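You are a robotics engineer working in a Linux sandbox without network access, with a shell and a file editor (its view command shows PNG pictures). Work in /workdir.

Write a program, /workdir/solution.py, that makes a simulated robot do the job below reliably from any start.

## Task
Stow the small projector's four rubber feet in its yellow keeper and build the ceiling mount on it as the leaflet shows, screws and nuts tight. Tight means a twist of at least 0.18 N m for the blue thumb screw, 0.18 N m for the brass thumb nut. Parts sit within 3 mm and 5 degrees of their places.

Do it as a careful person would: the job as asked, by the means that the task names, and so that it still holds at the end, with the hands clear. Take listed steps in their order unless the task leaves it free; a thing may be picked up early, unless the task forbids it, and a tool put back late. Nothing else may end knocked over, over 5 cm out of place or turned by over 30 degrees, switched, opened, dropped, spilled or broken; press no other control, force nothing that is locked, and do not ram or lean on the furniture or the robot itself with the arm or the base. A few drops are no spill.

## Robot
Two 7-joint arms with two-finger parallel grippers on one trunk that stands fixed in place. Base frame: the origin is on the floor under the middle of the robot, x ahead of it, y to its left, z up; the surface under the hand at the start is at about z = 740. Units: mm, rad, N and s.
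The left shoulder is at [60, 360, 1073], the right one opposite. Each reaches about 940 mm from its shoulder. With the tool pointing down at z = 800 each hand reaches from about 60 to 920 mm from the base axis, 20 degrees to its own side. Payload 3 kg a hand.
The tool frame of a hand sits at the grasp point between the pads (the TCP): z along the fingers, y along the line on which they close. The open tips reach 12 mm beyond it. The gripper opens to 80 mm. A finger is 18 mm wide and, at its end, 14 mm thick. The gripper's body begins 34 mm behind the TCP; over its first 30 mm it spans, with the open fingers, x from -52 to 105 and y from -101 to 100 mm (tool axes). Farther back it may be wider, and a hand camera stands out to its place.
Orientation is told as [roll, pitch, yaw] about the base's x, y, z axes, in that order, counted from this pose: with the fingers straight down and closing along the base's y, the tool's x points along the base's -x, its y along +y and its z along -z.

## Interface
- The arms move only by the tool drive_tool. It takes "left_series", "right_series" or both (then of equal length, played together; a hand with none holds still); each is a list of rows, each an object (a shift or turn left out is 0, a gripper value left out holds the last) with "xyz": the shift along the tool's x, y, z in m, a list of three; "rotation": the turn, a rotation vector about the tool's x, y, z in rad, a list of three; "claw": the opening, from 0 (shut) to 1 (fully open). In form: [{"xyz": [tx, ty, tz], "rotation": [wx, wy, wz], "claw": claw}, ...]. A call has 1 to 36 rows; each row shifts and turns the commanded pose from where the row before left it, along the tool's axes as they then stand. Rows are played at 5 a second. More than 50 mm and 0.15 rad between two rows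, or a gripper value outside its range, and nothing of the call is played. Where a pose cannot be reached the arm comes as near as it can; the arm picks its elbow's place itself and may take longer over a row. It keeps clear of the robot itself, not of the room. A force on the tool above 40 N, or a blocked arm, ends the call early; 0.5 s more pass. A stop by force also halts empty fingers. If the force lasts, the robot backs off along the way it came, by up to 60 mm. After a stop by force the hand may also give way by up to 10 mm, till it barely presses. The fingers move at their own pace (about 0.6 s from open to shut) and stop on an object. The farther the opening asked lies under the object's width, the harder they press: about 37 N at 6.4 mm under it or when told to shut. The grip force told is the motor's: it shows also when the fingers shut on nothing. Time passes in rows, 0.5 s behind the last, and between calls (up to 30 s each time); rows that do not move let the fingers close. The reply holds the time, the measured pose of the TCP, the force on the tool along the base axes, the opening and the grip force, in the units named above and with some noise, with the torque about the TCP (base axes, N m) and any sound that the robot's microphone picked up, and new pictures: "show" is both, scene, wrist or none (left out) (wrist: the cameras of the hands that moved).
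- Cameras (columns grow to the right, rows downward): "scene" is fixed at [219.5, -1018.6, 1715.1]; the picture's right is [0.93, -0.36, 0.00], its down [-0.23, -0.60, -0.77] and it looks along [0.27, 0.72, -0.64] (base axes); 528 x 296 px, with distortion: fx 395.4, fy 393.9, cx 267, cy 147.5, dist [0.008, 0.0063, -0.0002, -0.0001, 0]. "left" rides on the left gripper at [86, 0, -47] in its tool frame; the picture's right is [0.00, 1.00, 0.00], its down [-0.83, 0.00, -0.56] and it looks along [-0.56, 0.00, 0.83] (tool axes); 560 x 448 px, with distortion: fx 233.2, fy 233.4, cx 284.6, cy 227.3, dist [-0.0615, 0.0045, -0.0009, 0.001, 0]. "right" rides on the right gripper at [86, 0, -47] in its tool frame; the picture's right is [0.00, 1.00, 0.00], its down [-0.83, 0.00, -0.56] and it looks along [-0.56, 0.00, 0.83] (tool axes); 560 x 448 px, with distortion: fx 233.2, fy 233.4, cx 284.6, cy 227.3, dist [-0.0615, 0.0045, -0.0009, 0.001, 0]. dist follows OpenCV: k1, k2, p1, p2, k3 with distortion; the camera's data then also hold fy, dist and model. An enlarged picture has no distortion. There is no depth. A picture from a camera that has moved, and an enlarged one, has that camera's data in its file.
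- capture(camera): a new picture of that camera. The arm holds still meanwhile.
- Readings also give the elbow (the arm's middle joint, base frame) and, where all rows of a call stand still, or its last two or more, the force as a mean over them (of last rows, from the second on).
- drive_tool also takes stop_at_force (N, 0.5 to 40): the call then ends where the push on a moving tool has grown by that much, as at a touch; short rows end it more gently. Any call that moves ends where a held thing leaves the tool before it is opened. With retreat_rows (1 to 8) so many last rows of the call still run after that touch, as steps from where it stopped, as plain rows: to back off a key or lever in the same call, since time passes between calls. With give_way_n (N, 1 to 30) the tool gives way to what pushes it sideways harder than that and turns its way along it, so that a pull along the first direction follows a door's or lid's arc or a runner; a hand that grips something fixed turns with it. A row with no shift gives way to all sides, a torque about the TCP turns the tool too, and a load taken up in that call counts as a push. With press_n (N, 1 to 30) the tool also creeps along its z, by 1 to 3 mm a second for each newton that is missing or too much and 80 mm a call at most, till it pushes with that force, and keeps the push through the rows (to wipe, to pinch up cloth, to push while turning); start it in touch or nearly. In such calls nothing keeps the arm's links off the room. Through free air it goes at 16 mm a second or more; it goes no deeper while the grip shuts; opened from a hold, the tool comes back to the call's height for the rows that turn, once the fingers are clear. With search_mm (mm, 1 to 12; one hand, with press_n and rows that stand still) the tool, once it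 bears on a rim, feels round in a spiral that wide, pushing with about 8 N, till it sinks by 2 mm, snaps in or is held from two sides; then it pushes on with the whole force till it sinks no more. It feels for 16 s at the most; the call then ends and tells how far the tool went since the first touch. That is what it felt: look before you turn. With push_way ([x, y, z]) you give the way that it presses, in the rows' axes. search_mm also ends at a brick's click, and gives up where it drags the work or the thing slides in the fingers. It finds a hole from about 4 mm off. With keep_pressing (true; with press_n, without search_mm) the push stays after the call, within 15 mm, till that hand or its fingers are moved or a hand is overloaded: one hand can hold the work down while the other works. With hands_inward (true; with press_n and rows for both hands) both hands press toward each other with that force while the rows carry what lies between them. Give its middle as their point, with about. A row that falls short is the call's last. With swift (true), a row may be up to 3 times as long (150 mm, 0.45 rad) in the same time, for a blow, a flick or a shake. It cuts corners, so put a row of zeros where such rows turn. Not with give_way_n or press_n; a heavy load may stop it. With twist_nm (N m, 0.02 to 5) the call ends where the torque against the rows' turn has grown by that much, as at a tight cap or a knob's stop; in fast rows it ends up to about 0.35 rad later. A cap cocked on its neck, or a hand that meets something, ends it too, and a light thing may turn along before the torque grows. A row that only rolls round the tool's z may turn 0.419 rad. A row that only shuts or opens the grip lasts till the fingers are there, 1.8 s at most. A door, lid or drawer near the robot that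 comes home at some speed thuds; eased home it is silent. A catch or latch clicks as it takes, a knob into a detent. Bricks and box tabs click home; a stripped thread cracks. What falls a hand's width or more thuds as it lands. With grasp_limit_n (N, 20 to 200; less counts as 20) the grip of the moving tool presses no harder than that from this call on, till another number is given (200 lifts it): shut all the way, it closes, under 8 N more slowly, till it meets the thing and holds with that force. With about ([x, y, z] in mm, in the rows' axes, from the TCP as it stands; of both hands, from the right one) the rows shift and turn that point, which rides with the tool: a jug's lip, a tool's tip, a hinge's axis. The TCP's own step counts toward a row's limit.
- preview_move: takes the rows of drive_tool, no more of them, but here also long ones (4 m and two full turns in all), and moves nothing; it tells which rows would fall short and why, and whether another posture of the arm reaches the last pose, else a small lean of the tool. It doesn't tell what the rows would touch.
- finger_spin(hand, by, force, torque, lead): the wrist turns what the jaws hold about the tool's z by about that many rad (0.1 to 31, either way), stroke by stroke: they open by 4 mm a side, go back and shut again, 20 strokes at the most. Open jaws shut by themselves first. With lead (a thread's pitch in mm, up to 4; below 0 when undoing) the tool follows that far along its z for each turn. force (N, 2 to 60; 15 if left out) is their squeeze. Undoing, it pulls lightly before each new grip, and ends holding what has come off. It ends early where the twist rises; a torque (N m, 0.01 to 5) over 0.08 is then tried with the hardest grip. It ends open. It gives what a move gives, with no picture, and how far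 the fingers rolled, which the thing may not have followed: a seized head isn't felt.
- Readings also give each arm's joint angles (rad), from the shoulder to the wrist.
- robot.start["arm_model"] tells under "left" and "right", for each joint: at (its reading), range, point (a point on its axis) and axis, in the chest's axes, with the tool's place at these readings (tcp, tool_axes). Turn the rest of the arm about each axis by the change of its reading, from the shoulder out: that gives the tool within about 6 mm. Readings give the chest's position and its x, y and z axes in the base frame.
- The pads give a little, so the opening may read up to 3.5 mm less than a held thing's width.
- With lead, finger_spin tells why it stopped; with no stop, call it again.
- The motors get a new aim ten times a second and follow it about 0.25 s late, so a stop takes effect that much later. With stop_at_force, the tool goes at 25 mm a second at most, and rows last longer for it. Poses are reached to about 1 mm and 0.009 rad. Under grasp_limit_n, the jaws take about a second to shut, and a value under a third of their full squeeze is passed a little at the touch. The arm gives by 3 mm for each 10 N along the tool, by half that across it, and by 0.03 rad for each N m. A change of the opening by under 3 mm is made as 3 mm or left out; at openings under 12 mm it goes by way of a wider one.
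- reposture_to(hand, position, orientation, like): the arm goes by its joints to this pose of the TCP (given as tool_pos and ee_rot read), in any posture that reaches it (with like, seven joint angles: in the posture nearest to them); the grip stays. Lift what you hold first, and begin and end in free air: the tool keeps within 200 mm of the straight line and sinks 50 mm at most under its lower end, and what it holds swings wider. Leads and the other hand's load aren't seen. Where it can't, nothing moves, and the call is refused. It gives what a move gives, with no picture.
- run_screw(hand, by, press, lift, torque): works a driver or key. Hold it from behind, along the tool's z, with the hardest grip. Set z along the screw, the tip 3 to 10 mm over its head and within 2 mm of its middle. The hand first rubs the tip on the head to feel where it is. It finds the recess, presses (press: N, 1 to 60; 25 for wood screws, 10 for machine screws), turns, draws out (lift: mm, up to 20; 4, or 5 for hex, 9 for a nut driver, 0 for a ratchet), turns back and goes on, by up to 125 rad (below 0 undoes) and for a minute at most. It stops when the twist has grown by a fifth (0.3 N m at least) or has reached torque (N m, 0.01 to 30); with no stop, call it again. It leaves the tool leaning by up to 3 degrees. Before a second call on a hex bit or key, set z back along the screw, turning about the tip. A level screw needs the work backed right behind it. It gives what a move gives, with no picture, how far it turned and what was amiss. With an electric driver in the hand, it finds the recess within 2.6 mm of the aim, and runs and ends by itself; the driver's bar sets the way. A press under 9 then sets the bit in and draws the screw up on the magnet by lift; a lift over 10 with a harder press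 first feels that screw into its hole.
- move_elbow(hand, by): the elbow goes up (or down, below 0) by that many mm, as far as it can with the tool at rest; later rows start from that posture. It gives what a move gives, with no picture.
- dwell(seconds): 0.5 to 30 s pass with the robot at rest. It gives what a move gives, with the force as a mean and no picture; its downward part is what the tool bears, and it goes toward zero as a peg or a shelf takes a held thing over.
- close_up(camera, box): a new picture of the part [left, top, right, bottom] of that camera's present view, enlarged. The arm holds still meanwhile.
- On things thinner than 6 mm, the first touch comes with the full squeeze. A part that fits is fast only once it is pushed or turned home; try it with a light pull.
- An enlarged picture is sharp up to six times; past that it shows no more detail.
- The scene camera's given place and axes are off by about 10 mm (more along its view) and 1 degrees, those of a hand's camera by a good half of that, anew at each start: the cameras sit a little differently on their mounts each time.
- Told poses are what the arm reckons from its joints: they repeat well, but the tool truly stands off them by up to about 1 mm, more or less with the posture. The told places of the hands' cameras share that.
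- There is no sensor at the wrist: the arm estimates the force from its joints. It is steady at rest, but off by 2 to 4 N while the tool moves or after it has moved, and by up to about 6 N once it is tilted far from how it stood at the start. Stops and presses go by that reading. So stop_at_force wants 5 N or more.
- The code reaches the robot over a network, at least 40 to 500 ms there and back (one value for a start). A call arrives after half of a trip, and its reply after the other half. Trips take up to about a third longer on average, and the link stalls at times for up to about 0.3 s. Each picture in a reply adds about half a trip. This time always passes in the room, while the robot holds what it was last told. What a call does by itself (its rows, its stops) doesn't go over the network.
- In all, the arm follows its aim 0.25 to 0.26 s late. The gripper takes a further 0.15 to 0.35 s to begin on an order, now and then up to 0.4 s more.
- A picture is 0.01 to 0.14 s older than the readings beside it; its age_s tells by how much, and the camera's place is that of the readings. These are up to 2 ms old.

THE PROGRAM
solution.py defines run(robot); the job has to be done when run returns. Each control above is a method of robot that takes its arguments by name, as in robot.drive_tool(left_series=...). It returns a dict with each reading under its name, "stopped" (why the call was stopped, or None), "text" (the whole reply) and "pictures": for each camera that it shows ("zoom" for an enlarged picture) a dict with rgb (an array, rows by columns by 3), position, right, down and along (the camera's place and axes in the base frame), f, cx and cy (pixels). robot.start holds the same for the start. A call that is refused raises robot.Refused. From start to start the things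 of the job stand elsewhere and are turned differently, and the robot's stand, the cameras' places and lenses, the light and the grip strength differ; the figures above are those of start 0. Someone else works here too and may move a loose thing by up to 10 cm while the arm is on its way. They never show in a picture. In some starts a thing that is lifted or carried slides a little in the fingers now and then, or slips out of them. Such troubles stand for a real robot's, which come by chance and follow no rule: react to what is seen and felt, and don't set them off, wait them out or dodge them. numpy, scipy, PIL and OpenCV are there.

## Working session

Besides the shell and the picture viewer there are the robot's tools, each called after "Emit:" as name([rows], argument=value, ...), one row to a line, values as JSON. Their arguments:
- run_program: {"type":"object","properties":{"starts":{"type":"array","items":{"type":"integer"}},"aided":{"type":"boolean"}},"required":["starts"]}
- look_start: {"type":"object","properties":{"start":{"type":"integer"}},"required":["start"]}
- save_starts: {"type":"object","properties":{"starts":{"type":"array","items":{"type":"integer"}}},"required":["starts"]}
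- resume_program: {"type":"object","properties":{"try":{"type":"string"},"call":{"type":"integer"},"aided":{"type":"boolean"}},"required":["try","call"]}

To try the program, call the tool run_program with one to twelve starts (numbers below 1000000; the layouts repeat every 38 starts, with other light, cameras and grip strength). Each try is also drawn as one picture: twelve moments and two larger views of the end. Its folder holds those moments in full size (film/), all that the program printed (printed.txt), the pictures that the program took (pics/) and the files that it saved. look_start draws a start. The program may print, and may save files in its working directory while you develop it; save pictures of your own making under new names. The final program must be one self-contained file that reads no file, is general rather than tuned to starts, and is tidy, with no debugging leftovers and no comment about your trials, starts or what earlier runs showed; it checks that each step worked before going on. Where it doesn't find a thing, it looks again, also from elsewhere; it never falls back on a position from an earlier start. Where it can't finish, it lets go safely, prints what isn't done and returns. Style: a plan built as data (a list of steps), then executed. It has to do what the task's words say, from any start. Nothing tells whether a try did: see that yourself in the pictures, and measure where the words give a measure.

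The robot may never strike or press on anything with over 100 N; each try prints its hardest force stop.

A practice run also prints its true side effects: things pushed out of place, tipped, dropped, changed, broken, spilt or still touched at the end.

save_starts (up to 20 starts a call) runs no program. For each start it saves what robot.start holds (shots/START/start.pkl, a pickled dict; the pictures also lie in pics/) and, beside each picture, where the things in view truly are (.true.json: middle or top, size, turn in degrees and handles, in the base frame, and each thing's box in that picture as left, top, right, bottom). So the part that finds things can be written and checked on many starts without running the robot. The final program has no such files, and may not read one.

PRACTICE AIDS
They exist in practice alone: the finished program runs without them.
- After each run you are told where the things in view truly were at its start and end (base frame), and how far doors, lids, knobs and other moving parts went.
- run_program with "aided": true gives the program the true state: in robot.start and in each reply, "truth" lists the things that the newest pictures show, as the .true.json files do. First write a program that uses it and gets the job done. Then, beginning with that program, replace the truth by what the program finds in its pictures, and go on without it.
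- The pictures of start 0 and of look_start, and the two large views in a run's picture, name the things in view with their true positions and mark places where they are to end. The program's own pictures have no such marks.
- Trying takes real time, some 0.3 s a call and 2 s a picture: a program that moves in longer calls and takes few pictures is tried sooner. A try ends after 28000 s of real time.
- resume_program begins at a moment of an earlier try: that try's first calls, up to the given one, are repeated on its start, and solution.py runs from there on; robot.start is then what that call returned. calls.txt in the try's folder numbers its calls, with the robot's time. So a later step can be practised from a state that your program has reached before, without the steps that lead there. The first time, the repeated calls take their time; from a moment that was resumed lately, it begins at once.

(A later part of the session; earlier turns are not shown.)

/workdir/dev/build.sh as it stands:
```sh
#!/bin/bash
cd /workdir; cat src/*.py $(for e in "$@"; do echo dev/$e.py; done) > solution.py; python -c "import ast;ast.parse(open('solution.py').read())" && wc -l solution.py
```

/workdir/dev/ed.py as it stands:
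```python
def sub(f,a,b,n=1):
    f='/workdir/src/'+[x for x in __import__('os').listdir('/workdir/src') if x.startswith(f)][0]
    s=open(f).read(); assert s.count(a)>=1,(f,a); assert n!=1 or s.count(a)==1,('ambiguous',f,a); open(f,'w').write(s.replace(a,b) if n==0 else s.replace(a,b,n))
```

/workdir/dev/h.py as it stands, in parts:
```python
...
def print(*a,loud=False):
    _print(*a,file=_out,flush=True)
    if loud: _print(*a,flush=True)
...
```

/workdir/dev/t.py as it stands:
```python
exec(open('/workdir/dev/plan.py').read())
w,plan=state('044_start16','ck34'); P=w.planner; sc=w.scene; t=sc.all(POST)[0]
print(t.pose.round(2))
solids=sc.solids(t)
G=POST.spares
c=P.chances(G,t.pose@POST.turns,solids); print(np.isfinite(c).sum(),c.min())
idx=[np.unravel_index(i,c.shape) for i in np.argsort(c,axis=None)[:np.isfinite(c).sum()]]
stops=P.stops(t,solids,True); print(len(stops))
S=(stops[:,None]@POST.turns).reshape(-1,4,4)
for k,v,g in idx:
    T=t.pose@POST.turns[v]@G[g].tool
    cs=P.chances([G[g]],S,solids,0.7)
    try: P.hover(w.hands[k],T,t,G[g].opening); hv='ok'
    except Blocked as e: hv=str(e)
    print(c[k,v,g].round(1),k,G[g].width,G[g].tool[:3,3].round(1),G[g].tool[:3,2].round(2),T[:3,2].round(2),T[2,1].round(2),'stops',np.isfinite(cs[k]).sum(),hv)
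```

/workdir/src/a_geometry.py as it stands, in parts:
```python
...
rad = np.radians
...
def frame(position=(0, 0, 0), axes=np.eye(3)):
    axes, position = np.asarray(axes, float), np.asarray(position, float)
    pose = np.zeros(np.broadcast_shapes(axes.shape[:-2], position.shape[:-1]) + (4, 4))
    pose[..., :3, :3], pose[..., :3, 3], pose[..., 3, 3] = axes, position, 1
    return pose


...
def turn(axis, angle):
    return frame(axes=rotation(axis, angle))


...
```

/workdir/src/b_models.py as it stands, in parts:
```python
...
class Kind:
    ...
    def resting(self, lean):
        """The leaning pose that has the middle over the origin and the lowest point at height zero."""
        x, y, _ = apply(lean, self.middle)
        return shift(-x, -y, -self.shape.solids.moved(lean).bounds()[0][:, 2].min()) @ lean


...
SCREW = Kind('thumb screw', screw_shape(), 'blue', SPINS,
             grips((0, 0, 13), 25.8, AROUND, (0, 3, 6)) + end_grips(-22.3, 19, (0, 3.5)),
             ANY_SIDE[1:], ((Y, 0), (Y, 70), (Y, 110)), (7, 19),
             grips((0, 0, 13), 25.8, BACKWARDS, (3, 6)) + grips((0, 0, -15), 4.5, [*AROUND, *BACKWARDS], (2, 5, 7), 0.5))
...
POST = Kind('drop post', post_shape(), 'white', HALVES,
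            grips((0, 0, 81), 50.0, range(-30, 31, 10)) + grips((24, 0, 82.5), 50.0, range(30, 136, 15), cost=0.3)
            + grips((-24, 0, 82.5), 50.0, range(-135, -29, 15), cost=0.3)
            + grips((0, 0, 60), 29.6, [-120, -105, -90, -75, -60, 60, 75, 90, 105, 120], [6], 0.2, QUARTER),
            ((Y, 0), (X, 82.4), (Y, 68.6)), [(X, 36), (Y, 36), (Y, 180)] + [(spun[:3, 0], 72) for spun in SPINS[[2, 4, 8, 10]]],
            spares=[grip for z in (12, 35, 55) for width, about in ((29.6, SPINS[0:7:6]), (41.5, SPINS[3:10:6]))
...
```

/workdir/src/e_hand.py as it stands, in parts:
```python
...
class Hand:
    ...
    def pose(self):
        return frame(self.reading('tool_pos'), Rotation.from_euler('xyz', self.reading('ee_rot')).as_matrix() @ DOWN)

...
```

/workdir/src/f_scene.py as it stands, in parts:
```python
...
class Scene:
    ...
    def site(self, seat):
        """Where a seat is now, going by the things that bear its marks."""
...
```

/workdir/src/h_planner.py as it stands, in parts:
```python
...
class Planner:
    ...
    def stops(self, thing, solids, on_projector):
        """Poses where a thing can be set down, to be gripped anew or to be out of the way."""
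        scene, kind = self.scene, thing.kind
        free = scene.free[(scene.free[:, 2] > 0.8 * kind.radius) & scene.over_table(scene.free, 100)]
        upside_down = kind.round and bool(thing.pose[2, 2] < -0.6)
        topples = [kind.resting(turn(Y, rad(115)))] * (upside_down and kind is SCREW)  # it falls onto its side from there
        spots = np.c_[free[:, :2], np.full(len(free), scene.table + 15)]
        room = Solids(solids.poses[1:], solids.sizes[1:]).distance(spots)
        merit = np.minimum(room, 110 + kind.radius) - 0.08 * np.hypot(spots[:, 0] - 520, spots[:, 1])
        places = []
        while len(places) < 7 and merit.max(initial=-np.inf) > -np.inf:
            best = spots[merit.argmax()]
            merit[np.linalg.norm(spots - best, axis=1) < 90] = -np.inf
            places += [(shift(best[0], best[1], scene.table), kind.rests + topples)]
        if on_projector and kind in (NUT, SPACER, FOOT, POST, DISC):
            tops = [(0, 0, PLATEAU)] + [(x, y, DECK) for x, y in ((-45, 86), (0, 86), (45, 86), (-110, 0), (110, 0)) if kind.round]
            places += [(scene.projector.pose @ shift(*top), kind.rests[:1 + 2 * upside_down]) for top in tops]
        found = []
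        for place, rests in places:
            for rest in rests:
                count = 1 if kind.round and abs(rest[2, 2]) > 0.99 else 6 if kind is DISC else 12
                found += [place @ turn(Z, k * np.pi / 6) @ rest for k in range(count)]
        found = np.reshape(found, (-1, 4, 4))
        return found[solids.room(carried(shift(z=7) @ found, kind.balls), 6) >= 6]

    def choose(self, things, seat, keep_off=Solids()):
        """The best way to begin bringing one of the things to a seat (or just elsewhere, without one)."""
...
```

```bash
cd /workdir && cat > /tmp/e.py <<'EOF'
exec(open('/workdir/dev/ed.py').read())
sub('h', """        topples = [kind.resting(turn(Y, rad(115)))] * (upside_down and kind is SCREW)  # it falls onto its side from there
""", """        topples = []  # poses from which it falls onto its side
        if kind is SCREW and upside_down:
            topples = [kind.resting(turn(Y, rad(115)))]
        elif kind is POST and np.abs(thing.pose[2, :2]).min() > 0.3:
            topples = [kind.resting(frame(axes=thing.pose[:3, :3]))]
""")
EOF
python /tmp/e.py && bash dev/build.sh h && cat >> dev/t.py <<'EOF'
try:
    m=P.choose([t],plan[34].seat); print(m.final,m.grip.width,m.site.pose.round(2),(m.site.pose@m.grip.tool)[2,:3])
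except Blocked as e: print(e)
EOF
python dev/t.py && python dev/sim.py 16
```

```text
2719 solution.py
[[  0.41  -0.73   0.54 802.73]
 [  0.6   -0.22  -0.77 285.24]
 [  0.68   0.64   0.35 759.16]
 [  0.     0.     0.     1.  ]]
9 2.721635271664769
336
2.7 0 41.5 [ 1.6  1.6 10. ] [-0.67 -0.67  0.31] [ 0.38 -0.49 -0.78] -0.03 stops 46 ok
3.0 0 41.5 [-6.7 -6.7  9.9] [0.71 0.71 0.04] [ 0.25 -0.3  -0.92] 0.03 stops 48 ok
3.0 0 41.5 [6.4 6.4 6.7] [-0.68 -0.68  0.28] [ 0.37 -0.47 -0.8 ] -0.03 stops 47 ok
3.0 0 41.5 [ 6.   6.  10.3] [-0.7  -0.7   0.15] [ 0.31 -0.38 -0.87] -0.03 stops 51 ok
3.1 0 41.5 [ 3.5  3.5 14.4] [-0.65 -0.65  0.41] [ 0.43 -0.56 -0.71] -0.03 stops 42 ok
3.5 0 41.5 [ 7.   7.  13.6] [-0.66 -0.66  0.36] [ 0.41 -0.53 -0.74] -0.03 stops 45 ok
3.6 0 41.5 [ 6.3  6.3 31.7] [-0.64 -0.64  0.44] [ 0.44 -0.58 -0.69] -0.03 stops 46 ok
3.6 0 41.5 [ 5.8  5.8 28.6] [-0.62 -0.62  0.49] [ 0.46 -0.61 -0.65] -0.03 stops 40 ok
3.7 0 41.5 [-6.2 -6.2  7. ] [ 0.71  0.71 -0.05] [ 0.2  -0.23 -0.95] 0.03 stops 51 ok
False 41.5 [[  0.66  -0.75   0.08 376.36]
 [  0.31   0.17  -0.93 551.07]
 [  0.68   0.64   0.35 759.43]
 [  0.     0.     0.     1.  ]] [ 0.63 -0.03 -0.78]
16 stretch 595  9s fo fo fo fo sp sp sp sp ar ar sc30/59 sc4/90 sc17/75 sc>stop sc29/59 di nu nu po>stop!38/38 po49/29 pi44/45
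```

```bash
cd /workdir && cat src/j_scout.py src/e_hand.py
```

```text
# ------------------------------------------------------------------------------------------------- scout

TABLE = 740.0
TALL, LOW = 272.0, 110.0  # the heights of the leaflet and of all else on the table
STATIONS = [(470, 280, 0), (745, 200, 0), (745, 130, 180), (640, 330, -90), (610, 110, 70)]  # x, y outward, degrees

# How far a thing may be from where it is thought to be: along and about x, y and z.
LYING = (3, 3, 0.7, 0.03, 0.03, 0.05)
LEVEL = (1.5, 1.5, 0.5, 0.0005, 0.0005, 0.004)
SHOVED = (5, 5, 0.5, 0.0005, 0.0005, 0.05)
GOING_IN = (0.7, 0.7, 2.0, 0.03, 0.03, 0.03)
SEATED = (0.7, 0.7, 0.2, 0.0005, 0.0005, 0.004)
TILTED = (1.5, 1.5, 1.0, 0.015, 0.015, 0.015)
HELD = (0.8, 0.3, 1.2, 0.015, 0.025, 0.015)


class Scout:
    """Moves the hands about, finds the things on the table and keeps track of them."""

    def __init__(self, robot):
        readings = dict(robot.start)
        self.hands = [Hand(robot, side, readings) for side in ('left', 'right')]
        self.scene = Scene(TABLE)
        self.planner = Planner(self.scene, self.hands)
        self.random = np.random.default_rng(0)

    # getting about

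    def travel(self, hand, joints):
        """Park the other hand and go to a posture."""
        for other in self.hands:
            if other is not hand and np.abs(other.joints - other.home).max() > 0.5:
                self.follow_path(other, other.home)
        self.follow_path(hand, joints)

    def follow_path(self, hand, joints, tries=4):
        for way in self.planner.paths(hand, joints):
            start = hand.joints
            try:
                for posture in way:
                    hand.reposture(posture)
                return
            except Blocked:
                if np.abs(hand.joints - start).max() > 0.02:
                    if tries:
                        return self.follow_path(hand, joints, tries - 1)
                    break
        raise Blocked(f'the {hand.side} arm finds no clear path')

    def visit(self, hand, postures):
        """Yields at each of the postures that there is a clear path to."""
        for joints in postures:
            try:
                self.travel(hand, joints)
            except Blocked:
                continue
            yield

    def tour(self, stray):
        """Views of the whole table, hand by hand, from stations that stray by some mm and degrees from the usual."""
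        views = {}
        for hand, outward in zip(self.hands, (1, -1)):
            stations = (STATIONS + stray * self.random.uniform(-1, 1, (len(STATIONS), 3))) * [1, outward, outward]
            tools = frame(np.c_[stations[:, :2], np.full(len(stations), TABLE + 310)], rotation(Z, rad(stations[:, 2])) @ DOWN)
            postures, costs = hand.arm.postures(tools)
            postures = sorted(postures[np.isfinite(costs)], key=lambda joints: joints[6])
            views[hand] = [view for _ in self.visit(hand, postures) for view in hand.panorama()]
        return views

    def circle_round(self, point, radius, distances, count, hand=None):
        """Views of a ball from sides that are as unlike as can be, by the nearest empty hand if none is given."""
        hand = hand or min(self.hands, key=lambda each: np.linalg.norm(point - each.arm.shoulder) + 400 * bool(each.load))
        postures = self.planner.viewpoints(hand, point, distances, count, self.scene.layer(LOW))
        views = []
        for _ in self.visit(hand, postures):
            hand.call('dwell', seconds=0.5)
            views.append(hand.look(point, radius))
        return [view for view in views if view]

    # finding

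    def survey(self, stray):
        """Find the projector, calibrate both cameras on its keeper, then find all else."""
        scene = self.scene
        scene.things, scene.unknown = [], scene.layer(TALL)
        tour = self.tour(stray)
        views = sum(tour.values(), [])
        self.calibrate_on(find_projector(views, scene, self.random), tour)
        boxes = map_table(views, scene)
        scene.things += [Thing(FOOT, scene.projector.pose @ shift(x, y, SOCKET_FLOOR)) for x, y in SOCKETS]
        self.search(LEAFLET, self.collect(LEAFLET, views, REGION), tours=1)
        if not scene.missing(LEAFLET):
            scene.unknown = Solids()
        hints = {kind: self.collect(kind, views, REGION) for kind in STOCK}
        for kind in STOCK:
            self.search(kind, hints[kind], tours=2 if kind.grips else 0)
        known = np.vstack([apply(thing.pose, thing.kind.balls[:, :3]) for thing in scene.things]) * [1, 1, 0] + scene.table * Z
        scene.unknown, scene.clutter = Solids(), sum((box for box in boxes if box.distance(known).min() > 20), Solids())

    def calibrate_on(self, pose, tour):
        """Correct the cameras' mounts and the tour's views, given the projector's rough pose."""
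        scene = self.scene
        behind = min(PROJECTOR.shape.solids.moved(pose).bounds()[1][:, 0].max(), 800)
        scene.unknown = scene.layer(LOW) + scene.layer(TALL, behind)
        poses = []
        for hand in self.hands[::-1]:
            views = self.circle_round(apply(pose, KEEPER.middle), 85, (190, 320), 7, hand)
            correction, found, agreed = calibrate(KEEPER.shape, pose, views) if len(views) > 3 else (None, None, 0)
            if agreed < 4:
                raise Setback(f'the {hand.side} camera could not be calibrated')
            hand.mount = hand.mount @ correction
            for view in tour[hand]:
                view.pose = view.pose @ correction
            poses.append(found)
        if apart(*poses)[0] > 5:
            raise Setback('the hands do not agree on where the projector is')
        pose = between(*poses, 0.5)
        scene.table = pose[2, 3]
        scene.things = [Thing(PROJECTOR, scene.level(pose))]

    def collect(self, kind, views, region):
        """Add the missing things of a kind that the views show; gives the places where one may be but isn't sure."""
        scene, hints = self.scene, []
        if scene.missing(kind) and views:
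            for merit, thing in find(kind, scene.missing(kind), views, scene, region, self.random):
                if merit > kind.proof and scene.missing(kind):
                    scene.things.append(thing)
                else:
                    hints.append(thing.middle)
        return hints

    def look_about(self, kind, point, radius):
        """Take stock of what lies round a point; gives the places where a missing thing of a kind may be."""
        scene, radius = self.scene, radius + kind.radius
        views = self.circle_round(point, radius, (np.clip(2.2 * radius, 220, 340),), 4)
        near = [thing for thing in scene.things if thing.solids.distance(point[None])[0] < radius and not thing.seat
                and thing.kind not in (PROJECTOR, LEAFLET) and all(thing is not hand.load for hand in self.hands)]
        gone = [thing for thing in near if self.refit(thing, views, 5.0, LYING if thing.kind.grips else SHOVED) is False]
        scene.things = [thing for thing in scene.things if thing not in gone]
        for other in {thing.kind: None for thing in gone if thing.kind is not kind}:
            self.collect(other, views, point[:2] + [[-radius - other.radius], [radius + other.radius]])
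        return self.collect(kind, views, point[:2] + [[-radius], [radius]])

    def search(self, kind, hints=(), tours=2):
        """Look closely at the hinted places, then all over the table, until nothing of a kind is missing."""
        for left in range(tours, -1, -1):
            for point in hints[:3]:
                if self.scene.missing(kind):
                    self.look_about(kind, point, 40)
            if not self.scene.missing(kind) or not left:
                return
            hints = self.collect(kind, sum(self.tour(40).values(), []), REGION)

    def refind(self, thing):
        """Look for a thing that is no longer where it was thought to be; the projector may have taken it along."""
        scene = self.scene
        if thing is scene.projector or thing in scene.riders():
            if self.locate_projector() > 3 or thing is scene.projector:
                return
        if thing in scene.things:
            scene.things.remove(thing)
        floor = scene.table + (DECK if thing.gap_to(scene.projector) < 70 and thing.middle[2] > scene.table + DECK else 15)
        self.search(thing.kind, self.look_about(thing.kind, np.r_[thing.middle[:2], floor], 115))

    def locate_projector(self):
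        """Find the projector anew, keeping off all places where it may be; tells how far it has gone."""
        scene, projector = self.scene, self.scene.projector
        before = projector.pose
        top = max(thing.solids.bounds()[1][:, 2].max() for thing in [projector] + scene.riders())
        scene.unknown = cylinder(270, 0, top - scene.table, before)
        try:
            for again in (False, True, True):
                views = sum(self.tour(40).values(), []) if again else self.circle_round(projector.middle + 35 * Z, 210, (340,), 4)
                poses = []
                with suppress(Setback):
                    poses = find_projector(views, scene, self.random) @ frame(np.outer([0, -25, 25], X))
                if self.refit(projector, views, 14.0, SHOVED, poses):
                    return np.linalg.norm(apply(projector.pose, OUTPOSTS) - apply(before, OUTPOSTS), axis=1).max()
        finally:
            scene.unknown = Solids()
        raise Lost(projector, 'is not to be found')

    # measuring

    def refit(self, thing, views, search, spread, others=(), axes=np.eye(3)):
        """Measure a thing anew, near its pose or some other ones: True if it is there, False if not, None if unclear."""
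        scene, views = self.scene, [view for view in views if view]
        shape, blockers = thing.kind.shape, scene.solids(thing)
        if thing is scene.projector:
            scene.place(thing, scene.level(thing.pose))
            shape, blockers = scene.assembly(), scene.solids(thing, *(part for part in scene.things if part.seat))

        def sought(pose):
            for radius, reach in [(search, 5.0), (4.0, 2.5), (0.0, 1.0)] if search > 10 else [(search, 1.0)]:
                result = fit(shape, pose, views, spread, blockers, radius, reach, axes=axes)
                pose = result.pose
            return result

        found = fit(shape, thing.pose, views, spread, blockers, 0.0, 1.2, axes=axes)
        for poses, margin in (([thing.pose], 1.0), (others, 1.3)):
            if found.support < 0.75 and len(poses):
                best = max(map(sought, poses), key=evidence)
                found = best if evidence(best) > max(margin * evidence(found), evidence(found)) else found
        if found.count >= 15 and found.support >= thing.kind.proof - 0.12:
            scene.place(thing, found.pose)
            return True
        return False if found.count >= 40 and found.support < 0.3 else None

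    def sight(self, hand, thing, search):
        if not self.refit(thing, [hand.look(thing.middle, thing.kind.radius + search)], search, LYING):
            raise Lost(thing)

    def measure_projector(self, hand, points):
        """Measure the projector as it is built so far, round some points on it; gives the close views of these."""
        views = [hand.look(point, 26) for point in points]
        if not self.refit(self.scene.projector, views + [hand.look(np.mean(points, 0), 90)], 4.0, LEVEL):
            raise Lost(self.scene.projector)
        return views

    def measure_site(self, hand, seat):
        """Measure where a seat is, by the projector and by what shows of the things that bear its marks."""
        for view, (by, _) in zip(self.measure_projector(hand, self.scene.site(seat).marks), seat.marks):
            if by and self.scene.anchor(by):
                self.refit(self.scene.anchor(by), [view], 2.0, SEATED)
        return self.scene.site(seat)

    def measure_hold(self, hand):
        """Make sure that the load is still in the jaws, and measure how it lies there."""
        thing = hand.load
        if hand.empty:
            raise Lost(thing, 'has left the jaws')
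        pivot = hand.pose @ shift(z=PAD_MIDDLE)
        near = [] if thing.kind.round and head_on(inverse(hand.hold)) else [-8, 8, -18, 18, -30, 30]
        for swings, margin in ((near, 6), (range(-90, 91, 12), thing.kind.radius)):
            swung = pivot @ turn(Y, rad(swings)) @ inverse(pivot) @ thing.pose
            seen = self.refit(thing, [hand.look(thing.middle, thing.kind.radius + margin)], 4.0, HELD, swung, hand.pose[:3, :3])
            if seen is not False:
                break
        hand.unsure = seen is False
        if seen:
            hand.hold = inverse(hand.pose) @ thing.pose

    def measure_seated(self, hand, thing, seat):
        """Look at a thing that has been put in a seat, and note whether it sits there."""
        site = self.measure_site(hand, seat)
        goal = site.pose
        thing.pose = goal @ shift(z=0 if thing.fast else seat.tight)
        views = [hand.look(thing.middle, thing.kind.radius + 8)]
        leaning = thing.pose @ SPINS[::4] @ turn(X, rad(13)) @ inverse(SPINS[::4]) if seat.tight else ()
        if not self.refit(thing, views, 5.0, GOING_IN, leaning, goal[:3, :3]):
            raise Lost(thing)
        thing.fast = thing.fast and self.scene.sits(thing, seat)
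        if not self.scene.sits(thing, seat):
            thing.seat = None
            raise Lost(thing, 'does not sit in its place')
        thing.seat = seat
        if thing.fast or not seat.tight:
            thing.pose = goal
        if not seat.tight:
            self.refit(thing, views, 2.0, SEATED, axes=goal[:3, :3])

    def confirm(self, thing, seat):
        """Look from several sides at a thing that seems to be in a seat already, and note whether it is."""
        if not self.refit(thing, self.circle_round(thing.middle, thing.kind.radius + 10, (220,), 3), 4.0, GOING_IN):
            raise Lost(thing)
        thing.seat = seat if self.scene.sits(thing, seat) else None

    def offset_under(self, hand, arm, screw):
        """How far an arm's hole lies beside the socket of a screw."""
        scene = self.scene
        views = self.measure_projector(hand, [screw.pose[:3, 3]])
        socket, pose = scene.projector.pose @ screw.seat.pose, arm.pose
        hole = inverse(arm.seat.pose) @ screw.seat.pose
        found = max((fit(ARM.shape, pose, [view for view in views if view], TILTED, scene.solids(arm), search, 2.0)
                     for search in (0.0, 4.0)), key=evidence)
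        return abs((inverse(socket) @ found.pose @ hole)[0, 3])

# ------------------------------------------------------------------------------------------------- hands

class Setback(Exception):
    """A step did not go as planned and has to be thought over."""

    thing = None  # what has to be looked for anew


class Blocked(Setback):
    """No clear way was found; nothing has moved."""


class Lost(Setback):
    """A thing is not where it was thought to be."""

    def __init__(self, thing, text='is not seen where it should be'):
        super().__init__(f'the {thing.kind.name} {text}')
        self.thing = thing


def camera_pose(picture):
    left, _, right = np.linalg.svd(np.array([picture['right'], picture['down'], picture['along']]).T)
    return frame(picture['position'], left @ right)


class Hand:
    """One arm with its gripper and camera."""

    def __init__(self, robot, side, readings):
        self.robot, self.side, self.readings = robot, side, readings
        self.arm = Arm(readings['arm_model'][side], frame(readings['chest position'], np.array(readings['chest axes']).T))
        picture = readings['pictures'][side]
        self.mount = inverse(self.pose) @ camera_pose(picture)
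        self.wide = View(picture, np.eye(4))
        self.bulge = picture['dist'][0]
        found = hues(picture['rgb']).reshape(-1, 3)
        self.wood = np.median(found[(found[:, 0] - found[:, 1] > 0.45) & (found[:, 2] > 3.9)], 0)
        self.aim = self.pose  # where the next rows are taken to start
        self.load = self.grip = self.hold = None  # the thing in the jaws, how it was taken and its pose in the tool
        self.unsure = False  # whether that pose is in doubt
        outward = 1 if side == 'left' else -1
        self.home = self.arm.posture(frame([380, 470 * outward, 1100], DOWN))

    def reading(self, name):
        return np.array(self.readings[f'{self.side}_{name}'], float)

    @property
    def pose(self):
        return frame(self.reading('tool_pos'), Rotation.from_euler('xyz', self.reading('ee_rot')).as_matrix() @ DOWN)

    @property
    def joints(self):
        return self.reading('joint angles')

    @property
    def gap(self):
        return float(self.reading('finger_gap'))

    @property
    def empty(self):
        return self.gap < 1.2

    @property
    def fits(self):
        """Whether the shut jaws are as wide as the grip should make them."""
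        return abs(self.gap - self.grip.width + 1) < 3.5

    @property
    def askew(self):
        return bool(self.load) and (self.unsure or not self.fits)

    def call(self, control, **arguments):
        try:
            reply = getattr(self.robot, control)(**arguments)
        except self.robot.Refused as refusal:
            raise Blocked(f'{control} was refused: {refusal}') from None
        self.readings.update(reply)
        if control == 'reposture_to' or reply.get('stopped') or 'press_n' in arguments:
            self.aim = self.pose
        if self.load:
            self.load.pose = self.pose @ self.hold
        return reply

    def play(self, rows, **options):
        """Play rows; tells why they were stopped, if they were."""
        for k in range(0, len(rows), 36):
            stopped = self.call('drive_tool', **{f'{self.side}_series': rows[k:k + 36]}, **options)['stopped']
            if stopped:
                return stopped

    def steer(self, poses, step=40.0, rest=0, **options):
        """Lead the aim through the poses in straight lines, step mm to the row, then stand still for some rows."""
        rows, here = [], self.aim
        for pose in poses:
            first = here
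            distance, angle = apart(first, pose)
            count = max(1, int(np.ceil(max(distance / step, angle / 0.13))))
            for k in range(1, count + 1):
                there = between(first, pose, k / count)
                twist, here = to_twist(inverse(here) @ there), there
                rows.append({'xyz': (twist[:3] / 1000).tolist(), 'rotation': twist[3:].tolist()})
        self.aim = here
        return self.play(rows + [{'xyz': [0, 0, 0]}] * rest, **options)

    def move(self, *poses, **options):
        """Go through the poses; tells why the hand has not arrived, if it hasn't."""
        self.aim = between(self.aim, self.pose, 0.6)
        stopped = self.steer(poses, **options)
        if apart(self.aim, self.pose)[0] > 6:
            self.steer([self.pose], step=4, rest=1)
            return stopped or 'it fell short'
        return stopped

    def drag(self, poses):
        """Pull something heavy through the poses. The arm lags, so it aims beyond the last one and then eases off."""
        if not self.steer(poses, step=5, rest=2):
            self.steer([frame(poses[-1][:3, 3] - self.pose[:3, 3]) @ poses[-1]], step=4, rest=2)
        self.steer([self.pose], step=4, rest=2)

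    def reposture(self, joints):
        """Go to a posture by the joints; the last bit to a nearly stretched one has to be driven in a line."""
        pose = self.arm.tool(joints)
        if joints[3] < 0.86:
            inward = unit(self.arm.shoulder - apply(self.arm.links(joints)[3], self.arm.wrist))
            found, cost = self.arm.postures(frame([15 * inward]) @ pose, joints, 2.0)
            if not np.isfinite(cost[0]):
                raise Blocked(f'the {self.side} arm cannot stretch so far')
            self.reposture(found[0])
            stopped = self.move(pose, step=8, rest=1)
        else:
            angles = Rotation.from_matrix(pose[:3, :3] @ DOWN).as_euler('xyz')
            stopped = self.call('reposture_to', hand=self.side, position=pose[:3, 3].tolist(), orientation=angles.tolist(),
                                like=joints.tolist())['stopped']
        if stopped:
            raise Setback(f'the {self.side} arm was stopped: {stopped}')

    def jaws(self, gap, **options):
        self.play([{'claw': float(np.clip(gap / 80, 0, 1))}], **options)

    def press(self, way, force, **options):
        """Creep along a direction until the tool pushes with a force."""
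        self.play([{'xyz': [0, 0, 0]}] * 8, press_n=force, push_way=(way @ self.pose[:3, :3]).tolist(), **options)

    def roll(self, thing, angle, shut, feed=0.0):
        """Shut the jaws on a thing or open them, roll about z and feed along it; gives the twist read at the end."""
        count = int(np.ceil(abs(angle) / 0.419))
        jaws = [] if shut and self.fits else [{'claw': 0 if shut else self.grip.opening / 80}]
        rows = [{'xyz': [0, 0, feed / count / 1000], 'rotation': [0, 0, angle / count]}] * count
        if self.play(jaws + rows) or self.gap < self.grip.width - 4.5:
            raise Lost(thing, 'could not be turned')
        self.aim = self.aim @ shift(z=feed) @ turn(Z, angle)
        return -self.reading('ft_torque') @ self.pose[:3, 2]

    def zoom(self, box):
        picture = self.call('close_up', camera=self.side, box=[int(round(v)) for v in box])['pictures']['zoom']
        return View(picture, self.pose @ self.mount, hand_solids(self.gap).moved(self.pose), self.wood)

    def panorama(self):
        """Enlarged views of all that the camera sees beyond the fingers."""
        tile = self.wide.size / 3
        return [self.zoom(np.r_[corner * tile, (corner + 1) * tile]) for corner in np.indices((3, 2)).reshape(2, -1).T]

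    def look(self, point, radius):
        """An enlarged view of a ball in the room, or None where the camera does not face it."""
        local, lens = apply(inverse(self.pose @ self.mount), point), self.wide
        slope = local[:2] / max(local[2], 1.0)
        middle = lens.centre + lens.focal * slope * (1 + self.bulge * min(slope @ slope, 3))
        if not lens.inside(middle, 0):
            return None
        half = lens.size / 2 * np.clip(2 * radius * lens.focal / local[2] / lens.size[1], 1 / 6, 1)
        middle = np.clip(middle, half, lens.size - half)
        return self.zoom(np.r_[middle - half, middle + half])
```

```bash
cd /workdir
(timeout 500 python dev/sim.py 12 15 31 > /tmp/s1.txt 2>&1 &) ; timeout 500 python dev/sim.py 32 27 0 1 ; sleep 5; cat /tmp/s1.txt; cat dev/h.py
```

```text
32 stretch 830 {'drop post': 1} 22s PULL(l 28mm 17deg) fo fo fo fo sp sp sp>stop45/45 sp nu>stop sp>stop!41/41 sp>stop45/45 sp ar ar sc45/45 sc44/45 sc45/45 sc>stop sc45/45 di nu nu FAIL place the drop post in the clevis: no drop post is to be found
27 stretch 807  15s sp>stop45/45 PULL(l 40mm 0deg) fo fo fo fo PULL(l 20mm 0deg) po>stop30/29 sc>stop! sp sp sp sp>stop44/45 sp ar ar sc14/75 sc30/59 sc29/59 sc16/75 di nu nu po29/29 pi44/45
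0 stretch 771  7s fo fo fo fo sp sp sp sp30/29 ar ar sc29/59 sc0/90 sc19/90 sc44/45 di nu nu>stop5/45 nu29/29 po pi30/29
1 stretch 702  11s fo fo fo fo sp sp sp30/29 sp>stop! sp ar ar sc29/59 sc14/75 sc6/90 sc>stop sc45/45 di30/29 nu nu43/45 po pi28/29
12 stretch 875  14s PULL(r 40mm 0deg) sp>stop nu>stop45/45 PULL(l 136mm 10deg) fo fo fo fo sp sp sp sp ar ar sc29/59 sc3/90 sc>stop45/45 sc29/59 sc>stop!18/27 sc45/45 di29/29 nu nu po>stop!39/40 po38/29 pi29/29
15 stretch 746  17s fo fo fo fo sp>stop! PULL(l 40mm 0deg) sc>stop! sp sp sp sp ar ar sc45/45 sc29/59 sc1/90 sc>stop! sc45/45 di nu nu po>stop50/51 po48/19 pi44/45
31 stretch 757  10s fo fo fo fo PULL(l 20mm 0deg) sc>stop sp sp sp sp ar ar sc30/59 sc45/45 sc1/90 sc>stop sc45/45 di29/29 nu nu po5/29 pi29/29
SEATS=lambda plan:[s.seat for s in plan if s.action=='place']
import pickle,time,os,glob,traceback,sys
np.set_printoptions(precision=2,suppress=True,linewidth=170)
LOG=dict(n=0,calls=0,f=0,s=0); EVENTS=[]; WK=[]
KINDS={k.name:k for k in list(globals().values()) if isinstance(k,Kind)}
_print=print; _out=open('log.txt','w')
def print(*a,loud=False):
    _print(*a,file=_out,flush=True)
    if loud: _print(*a,flush=True)
def slim(v): return dict(jpg=cv2.imencode('.jpg',v.rgb,[1,95,cv2.IMWRITE_JPEG_SAMPLING_FACTOR,cv2.IMWRITE_JPEG_SAMPLING_FACTOR_444])[1],f=v.focal,cx=v.centre[0],cy=v.centre[1],pose=v.pose,hand=(v.hand.poses,v.hand.sizes),wood=v.wood)
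_refit=Scout.refit; _fit=fit; LAST=[]
def fit(*a,**k):
    r=_fit(*a,**k); LAST.append(r); del LAST[:-50]; return r
def refit(self,thing,views,*a,**k):
    old=thing.pose; del LAST[:]; ok=_refit(self,thing,views,*a,**k); LOG['n']+=1; P=thing.kind is PROJECTOR; b=self.scene.solids(thing,*[t for t in self.scene.things if t.seat and P])
    best=max(LAST,key=evidence) if LAST else Fit(old,0,0,0); d=apply(best.pose,thing.kind.middle)-apply(old,thing.kind.middle); who=sys._getframe(1).f_code.co_name
    print('  fit#%d %s %s %s sup %s n %d d'%(LOG['n'],who,thing.kind.name,{True:'ok',False:'FAIL',None:'UNCLEAR'}[ok],'/'.join(dict.fromkeys('%.2f'%f.support for f in (LAST[0],best))),best.count),d,'rot %.1f'%np.degrees(twist_between(thing.kind,old,best.pose)))
    os.makedirs('fits',exist_ok=True)
    pickle.dump(dict(parts=[(t.kind.name,inverse(thing.pose)@t.pose) for t in self.scene.things if t.seat and P],kind=thing.kind.name,old=old,new=best.pose,views=[slim(v) for v in views if v][:6],blockers=(b.poses,b.sizes),a=a,k=k,who=who,ok=ok),open('fits/%d.pkl'%LOG['n'],'wb'))
    return ok
Scout.refit=refit
def dump(sc): return dict(clutter=(sc.clutter.poses,sc.clutter.sizes),table=sc.table,free=sc.free,outline=sc.outline,things=[(t.kind.name,t.pose,t.seat and t.seat.name,t.fast+2*t.aligned) for t in sc.things])
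_find=find; SEEN={}
def find(kind,count,views,scene,region,random):
    t=time.process_time(); r=_find(kind,count,views,scene,region,random); LOG['f']+=1; os.makedirs('finds',exist_ok=True)
    if SEEN.get('v') is not views[0]: SEEN.update(v=views[0],n=LOG['f']); pickle.dump([slim(v) for v in views],open('finds/v%d.pkl'%LOG['f'],'wb'))
    pickle.dump(dict(kind=kind.name,count=count,views=SEEN['n'],scene=dump(scene),region=region,found=[(m,t.pose) for m,t in r]),open('finds/%d.pkl'%LOG['f'],'wb'))
    print('  find#%d %s x%d %dv %.0fs'%(LOG['f'],kind.name,count,len(views),time.process_time()-t),' '.join('%.2f(%d,%d,%d %d°)'%(m,*t.middle,np.degrees(np.arccos(np.clip(t.pose[2,2],-1,1)))) for m,t in r[:count+1])); return r
_cal=calibrate
def calibrate(*a):
    r=_cal(*a); print('  calibrated',len(a[2]),r[2],to_twist(r[0])*[1,1,1,57,57,57],r[1][:3,3],'%.2f'%np.degrees(heading(r[1]))); return r
_call=Hand.call
def call(self,control,**a):
    try: r=_call(self,control,**a); LOG['calls']+=1
    except Setback as e:
        print('   REFUSED after %d'%LOG['calls'],e,self.side,self.joints,'->',np.array(a.get('like',0))); raise
    if r.get('stopped') and 'as much as was asked' not in r['stopped'] and control!='finger_spin': print('   [%d %s STOP: %s]'%(LOG['calls'],control,r['stopped'][:200]),self.reading('ft_force'))
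    T=[l for l in r['text'].split('\n') if not l.startswith(('left_','right_','chest','t:','stopped','stops so far'))]
    if control=='finger_spin': print('   spin[%d] %.1f rad z %.2f'%(LOG['calls'],r['fingers rolled'],self.pose[2,3]),self.reading('ft_force'),r['stopped'],' | '.join(l for l in T if not l.startswith(('fingers','strokes'))))
    elif 'search_mm' in a or 'ound' in ' '.join(T): print('   TEXT[%d]'%LOG['calls'],' | '.join(T)[:400])
    elif 'press_n' in a: print('   pressed z %.2f'%self.pose[2,3],self.reading('ft_force'))
    return r
Hand.call=call
def snapshot(w): return dict(readings={k:v for k,v in w.hands[0].readings.items() if k!='pictures'},mounts=[x.mount for x in w.hands],**dump(w.scene),shunned=list(w.planner.shunned),
    loads=[h.load and h.load in w.scene.things and (w.scene.things.index(h.load),tuple(h.grip),h.hold) for h in w.hands])
_dropped=Worker.dropped
def dropped(self):
    e=sys.exc_info()[1]
    if e:
        LOG['s']+=1; pickle.dump(snapshot(self),open('sb%d.pkl'%LOG['s'],'wb')); where=[f.name for f in traceback.extract_tb(e.__traceback__) if f.name not in('execute','perform','wrapped','trying','work_on')]
        print(' SETBACK sb%d call %d: %s'%(LOG['s'],LOG['calls'],e),'@','>'.join(where)); EVENTS.append('%d:%s'%(LOG.get('k',0),str(e).replace('the ','')[:60]))
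    return _dropped(self)
Worker.dropped=dropped
def wrap_method(cls,name,before=None,after=None):
    f=getattr(cls,name)
    def wrapped(self,*a,**k):
        if before: before(self,*a,**k)
        r=f(self,*a,**k)
        if after: after(self,r,*a,**k)
        return r
    setattr(cls,name,wrapped)
lean=lambda p:int(np.degrees(np.arccos(np.clip(-p[2,2],-1,1))))
def b_perform(w,m,seat=None):
    if isinstance(m,Pull): print(' PULL',m.hand.side,m.poses[0][:3,3],'->',m.poses[-1][:3,3],'%.0f deg'%np.degrees(apart(m.poses[0],m.poses[-1])[1]),'cpu %.0f'%time.process_time()); EVENTS.append('pull')
    else: print(' transfer',m.thing.kind.name,m.hand.side,m.thing.middle.round(),'->',m.site.pose[:3,3].round(),'final' if m.final else 'STOP','lean',[lean(p@m.grip.tool) for p in (m.source,m.site.pose)],'w',m.grip.width,'SPARE'*m.grip.spare,'cpu %.0f'%time.process_time())
wrap_method(Worker,'perform',b_perform)
wrap_method(Worker,'grasp',None,lambda w,r,h,g,t:print('   gap',h.gap,'grip',h.reading('grip_force')))
wrap_method(Worker,'lower',None,lambda w,r,h,s:print('   lowered','touch' if r else 'NO TOUCH',(h.load.pose[:3,3]-s.pose[:3,3]),h.reading('ft_force')))
wrap_method(Scout,'locate_projector',None,lambda w,r:print('   projector moved by %.1f'%r))
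def a_steer(h,r,poses,step=40,rest=0,**k):
    if step==1.5: print('   pushed',h.side,'dz %.2f'%((h.pose-poses[0])[2,3]-PUSH-1.5*min(len(WK[0].planner.shunned),3)),'xy',(h.pose-poses[0])[:2,3],'z %.1f'%h.pose[2,3],h.reading('ft_force'),h.joints)
wrap_method(Hand,'steer',None,a_steer)
TW=[]
SUB=[]
def a_stroke(h,r,thing,angle,shut,feed=0):
    if shut: SUB.append(r)
    elif SUB: TW.append('%s%d/%d'%('*'*(len(SUB)>1),100*np.mean(SUB),100*r)); del SUB[:]
wrap_method(Hand,'roll',None,a_stroke)
wrap_method(Scout,'offset_under',None,lambda w,r,*a:print('   arm offset %.2f'%r))
def a_back(w,h):
    if TW: print('   strokes',len(TW),*TW,h.reading('ft_force')); del TW[:]
wrap_method(Worker,'back_off',a_back)
_sits=Scene.sits
def sits(sc,t,seat):
    r=_sits(sc,t,seat); s=sc.site(seat); off=t.middle-apply(s.pose,t.kind.middle); m='   sits %s out %.2f aside %.2f angle %.1f'%(bool(r),-off@s.way,np.linalg.norm(np.cross(off,s.way)),np.degrees(twist_between(t.kind,t.pose,s.pose)))
    if m!=LOG.get('m'): print(m)
    LOG['m']=m; return r
Scene.sits=sits
def save(w,k):
    h=w.hands[0]; h.call('dwell',seconds=0.5);
    st=dict(k=k,log=dict(LOG),model=h.readings['arm_model'],**snapshot(w)); st['log']['pics']={s:p for s,p in LOG['pics'].items() if s!='scene'}
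    pickle.dump(st,open('ck%d.pkl'%k,'wb'))
    print('== checkpoint step',k,'call',LOG['calls'],'t',h.readings['t'],'cpu %.0f'%time.process_time())
def rebuild(w,st,plan):
    sc=w.scene; sc.table,sc.free,sc.outline=st['table'],st['free'],st['outline']; sc.things=[]; sc.clutter=Solids(*st.get("clutter",()))
    for n,p,s,f in st['things']:
        t=Thing(KINDS[n],p); t.seat=next((x.seat for x in plan if x.seat and x.seat.name==s),None); t.fast=bool(f&1); t.aligned=f>1; sc.things.append(t)
    for x,m in zip(w.hands,st['mounts']): x.mount=m
def restore(robot,plan):
    if robot.start['t']<1: LOG['pics']=robot.start['pictures']; return Worker(robot,SEATS(plan))
    st=pickle.load(open(open('/workdir/dev/from.txt').read().strip(),'rb')); LOG.update(st['log']); robot.start['arm_model']=st['model']; robot.start['pictures']=LOG['pics']; w=Worker(robot,SEATS(plan))
    rebuild(w,st,plan); w.finished={s for s in plan[:st['k']] if not s.seat}; w.sunk.update({x.seat:x.seat.tight for x in w.scene.things if x.fast}); return w
LASTSTEP=99; HOOK=None; MAXTRIES=12; MAXEVENTS=16
class Enough(Exception): pass
def run(robot):
    plan=build_plan(); w=restore(robot,plan); WK.append(w)
    def b_step(w,step):
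        k=plan.index(step)
        if k!=LOG.get('k'):
            LOG['k']=k
            if k and not w.held and not os.path.exists('ck%d.pkl'%k): save(w,k)
            if k>=LASTSTEP: raise Enough()
            print('STEP',k,step.action,step.seat.name if step.seat else '')
        if HOOK: HOOK(w,k,plan)
        if w.tries[step]>MAXTRIES or len(EVENTS)>MAXEVENTS: raise Enough()
    LOG.pop('k',None)
    for a in {s.action for s in plan}: wrap_method(Worker,a,b_step)
    try:
        try: w.execute(plan); end='DONE'
        except Setback as e: end='GAVE UP at %d: %s'%(LOG['k'],e)
        except Enough: end='ENOUGH at %s'%LOG['k']
        w.withdraw()
    except Exception as e: end='CRASH at %s %r'%(LOG.get('k'),e); print(traceback.format_exc())
    print(end,'t %.0f cpu %.0f'%(w.hands[0].readings['t'],time.process_time()),'|',' | '.join(EVENTS[:8]),'(%d events)'%len(EVENTS),loud=True)
```

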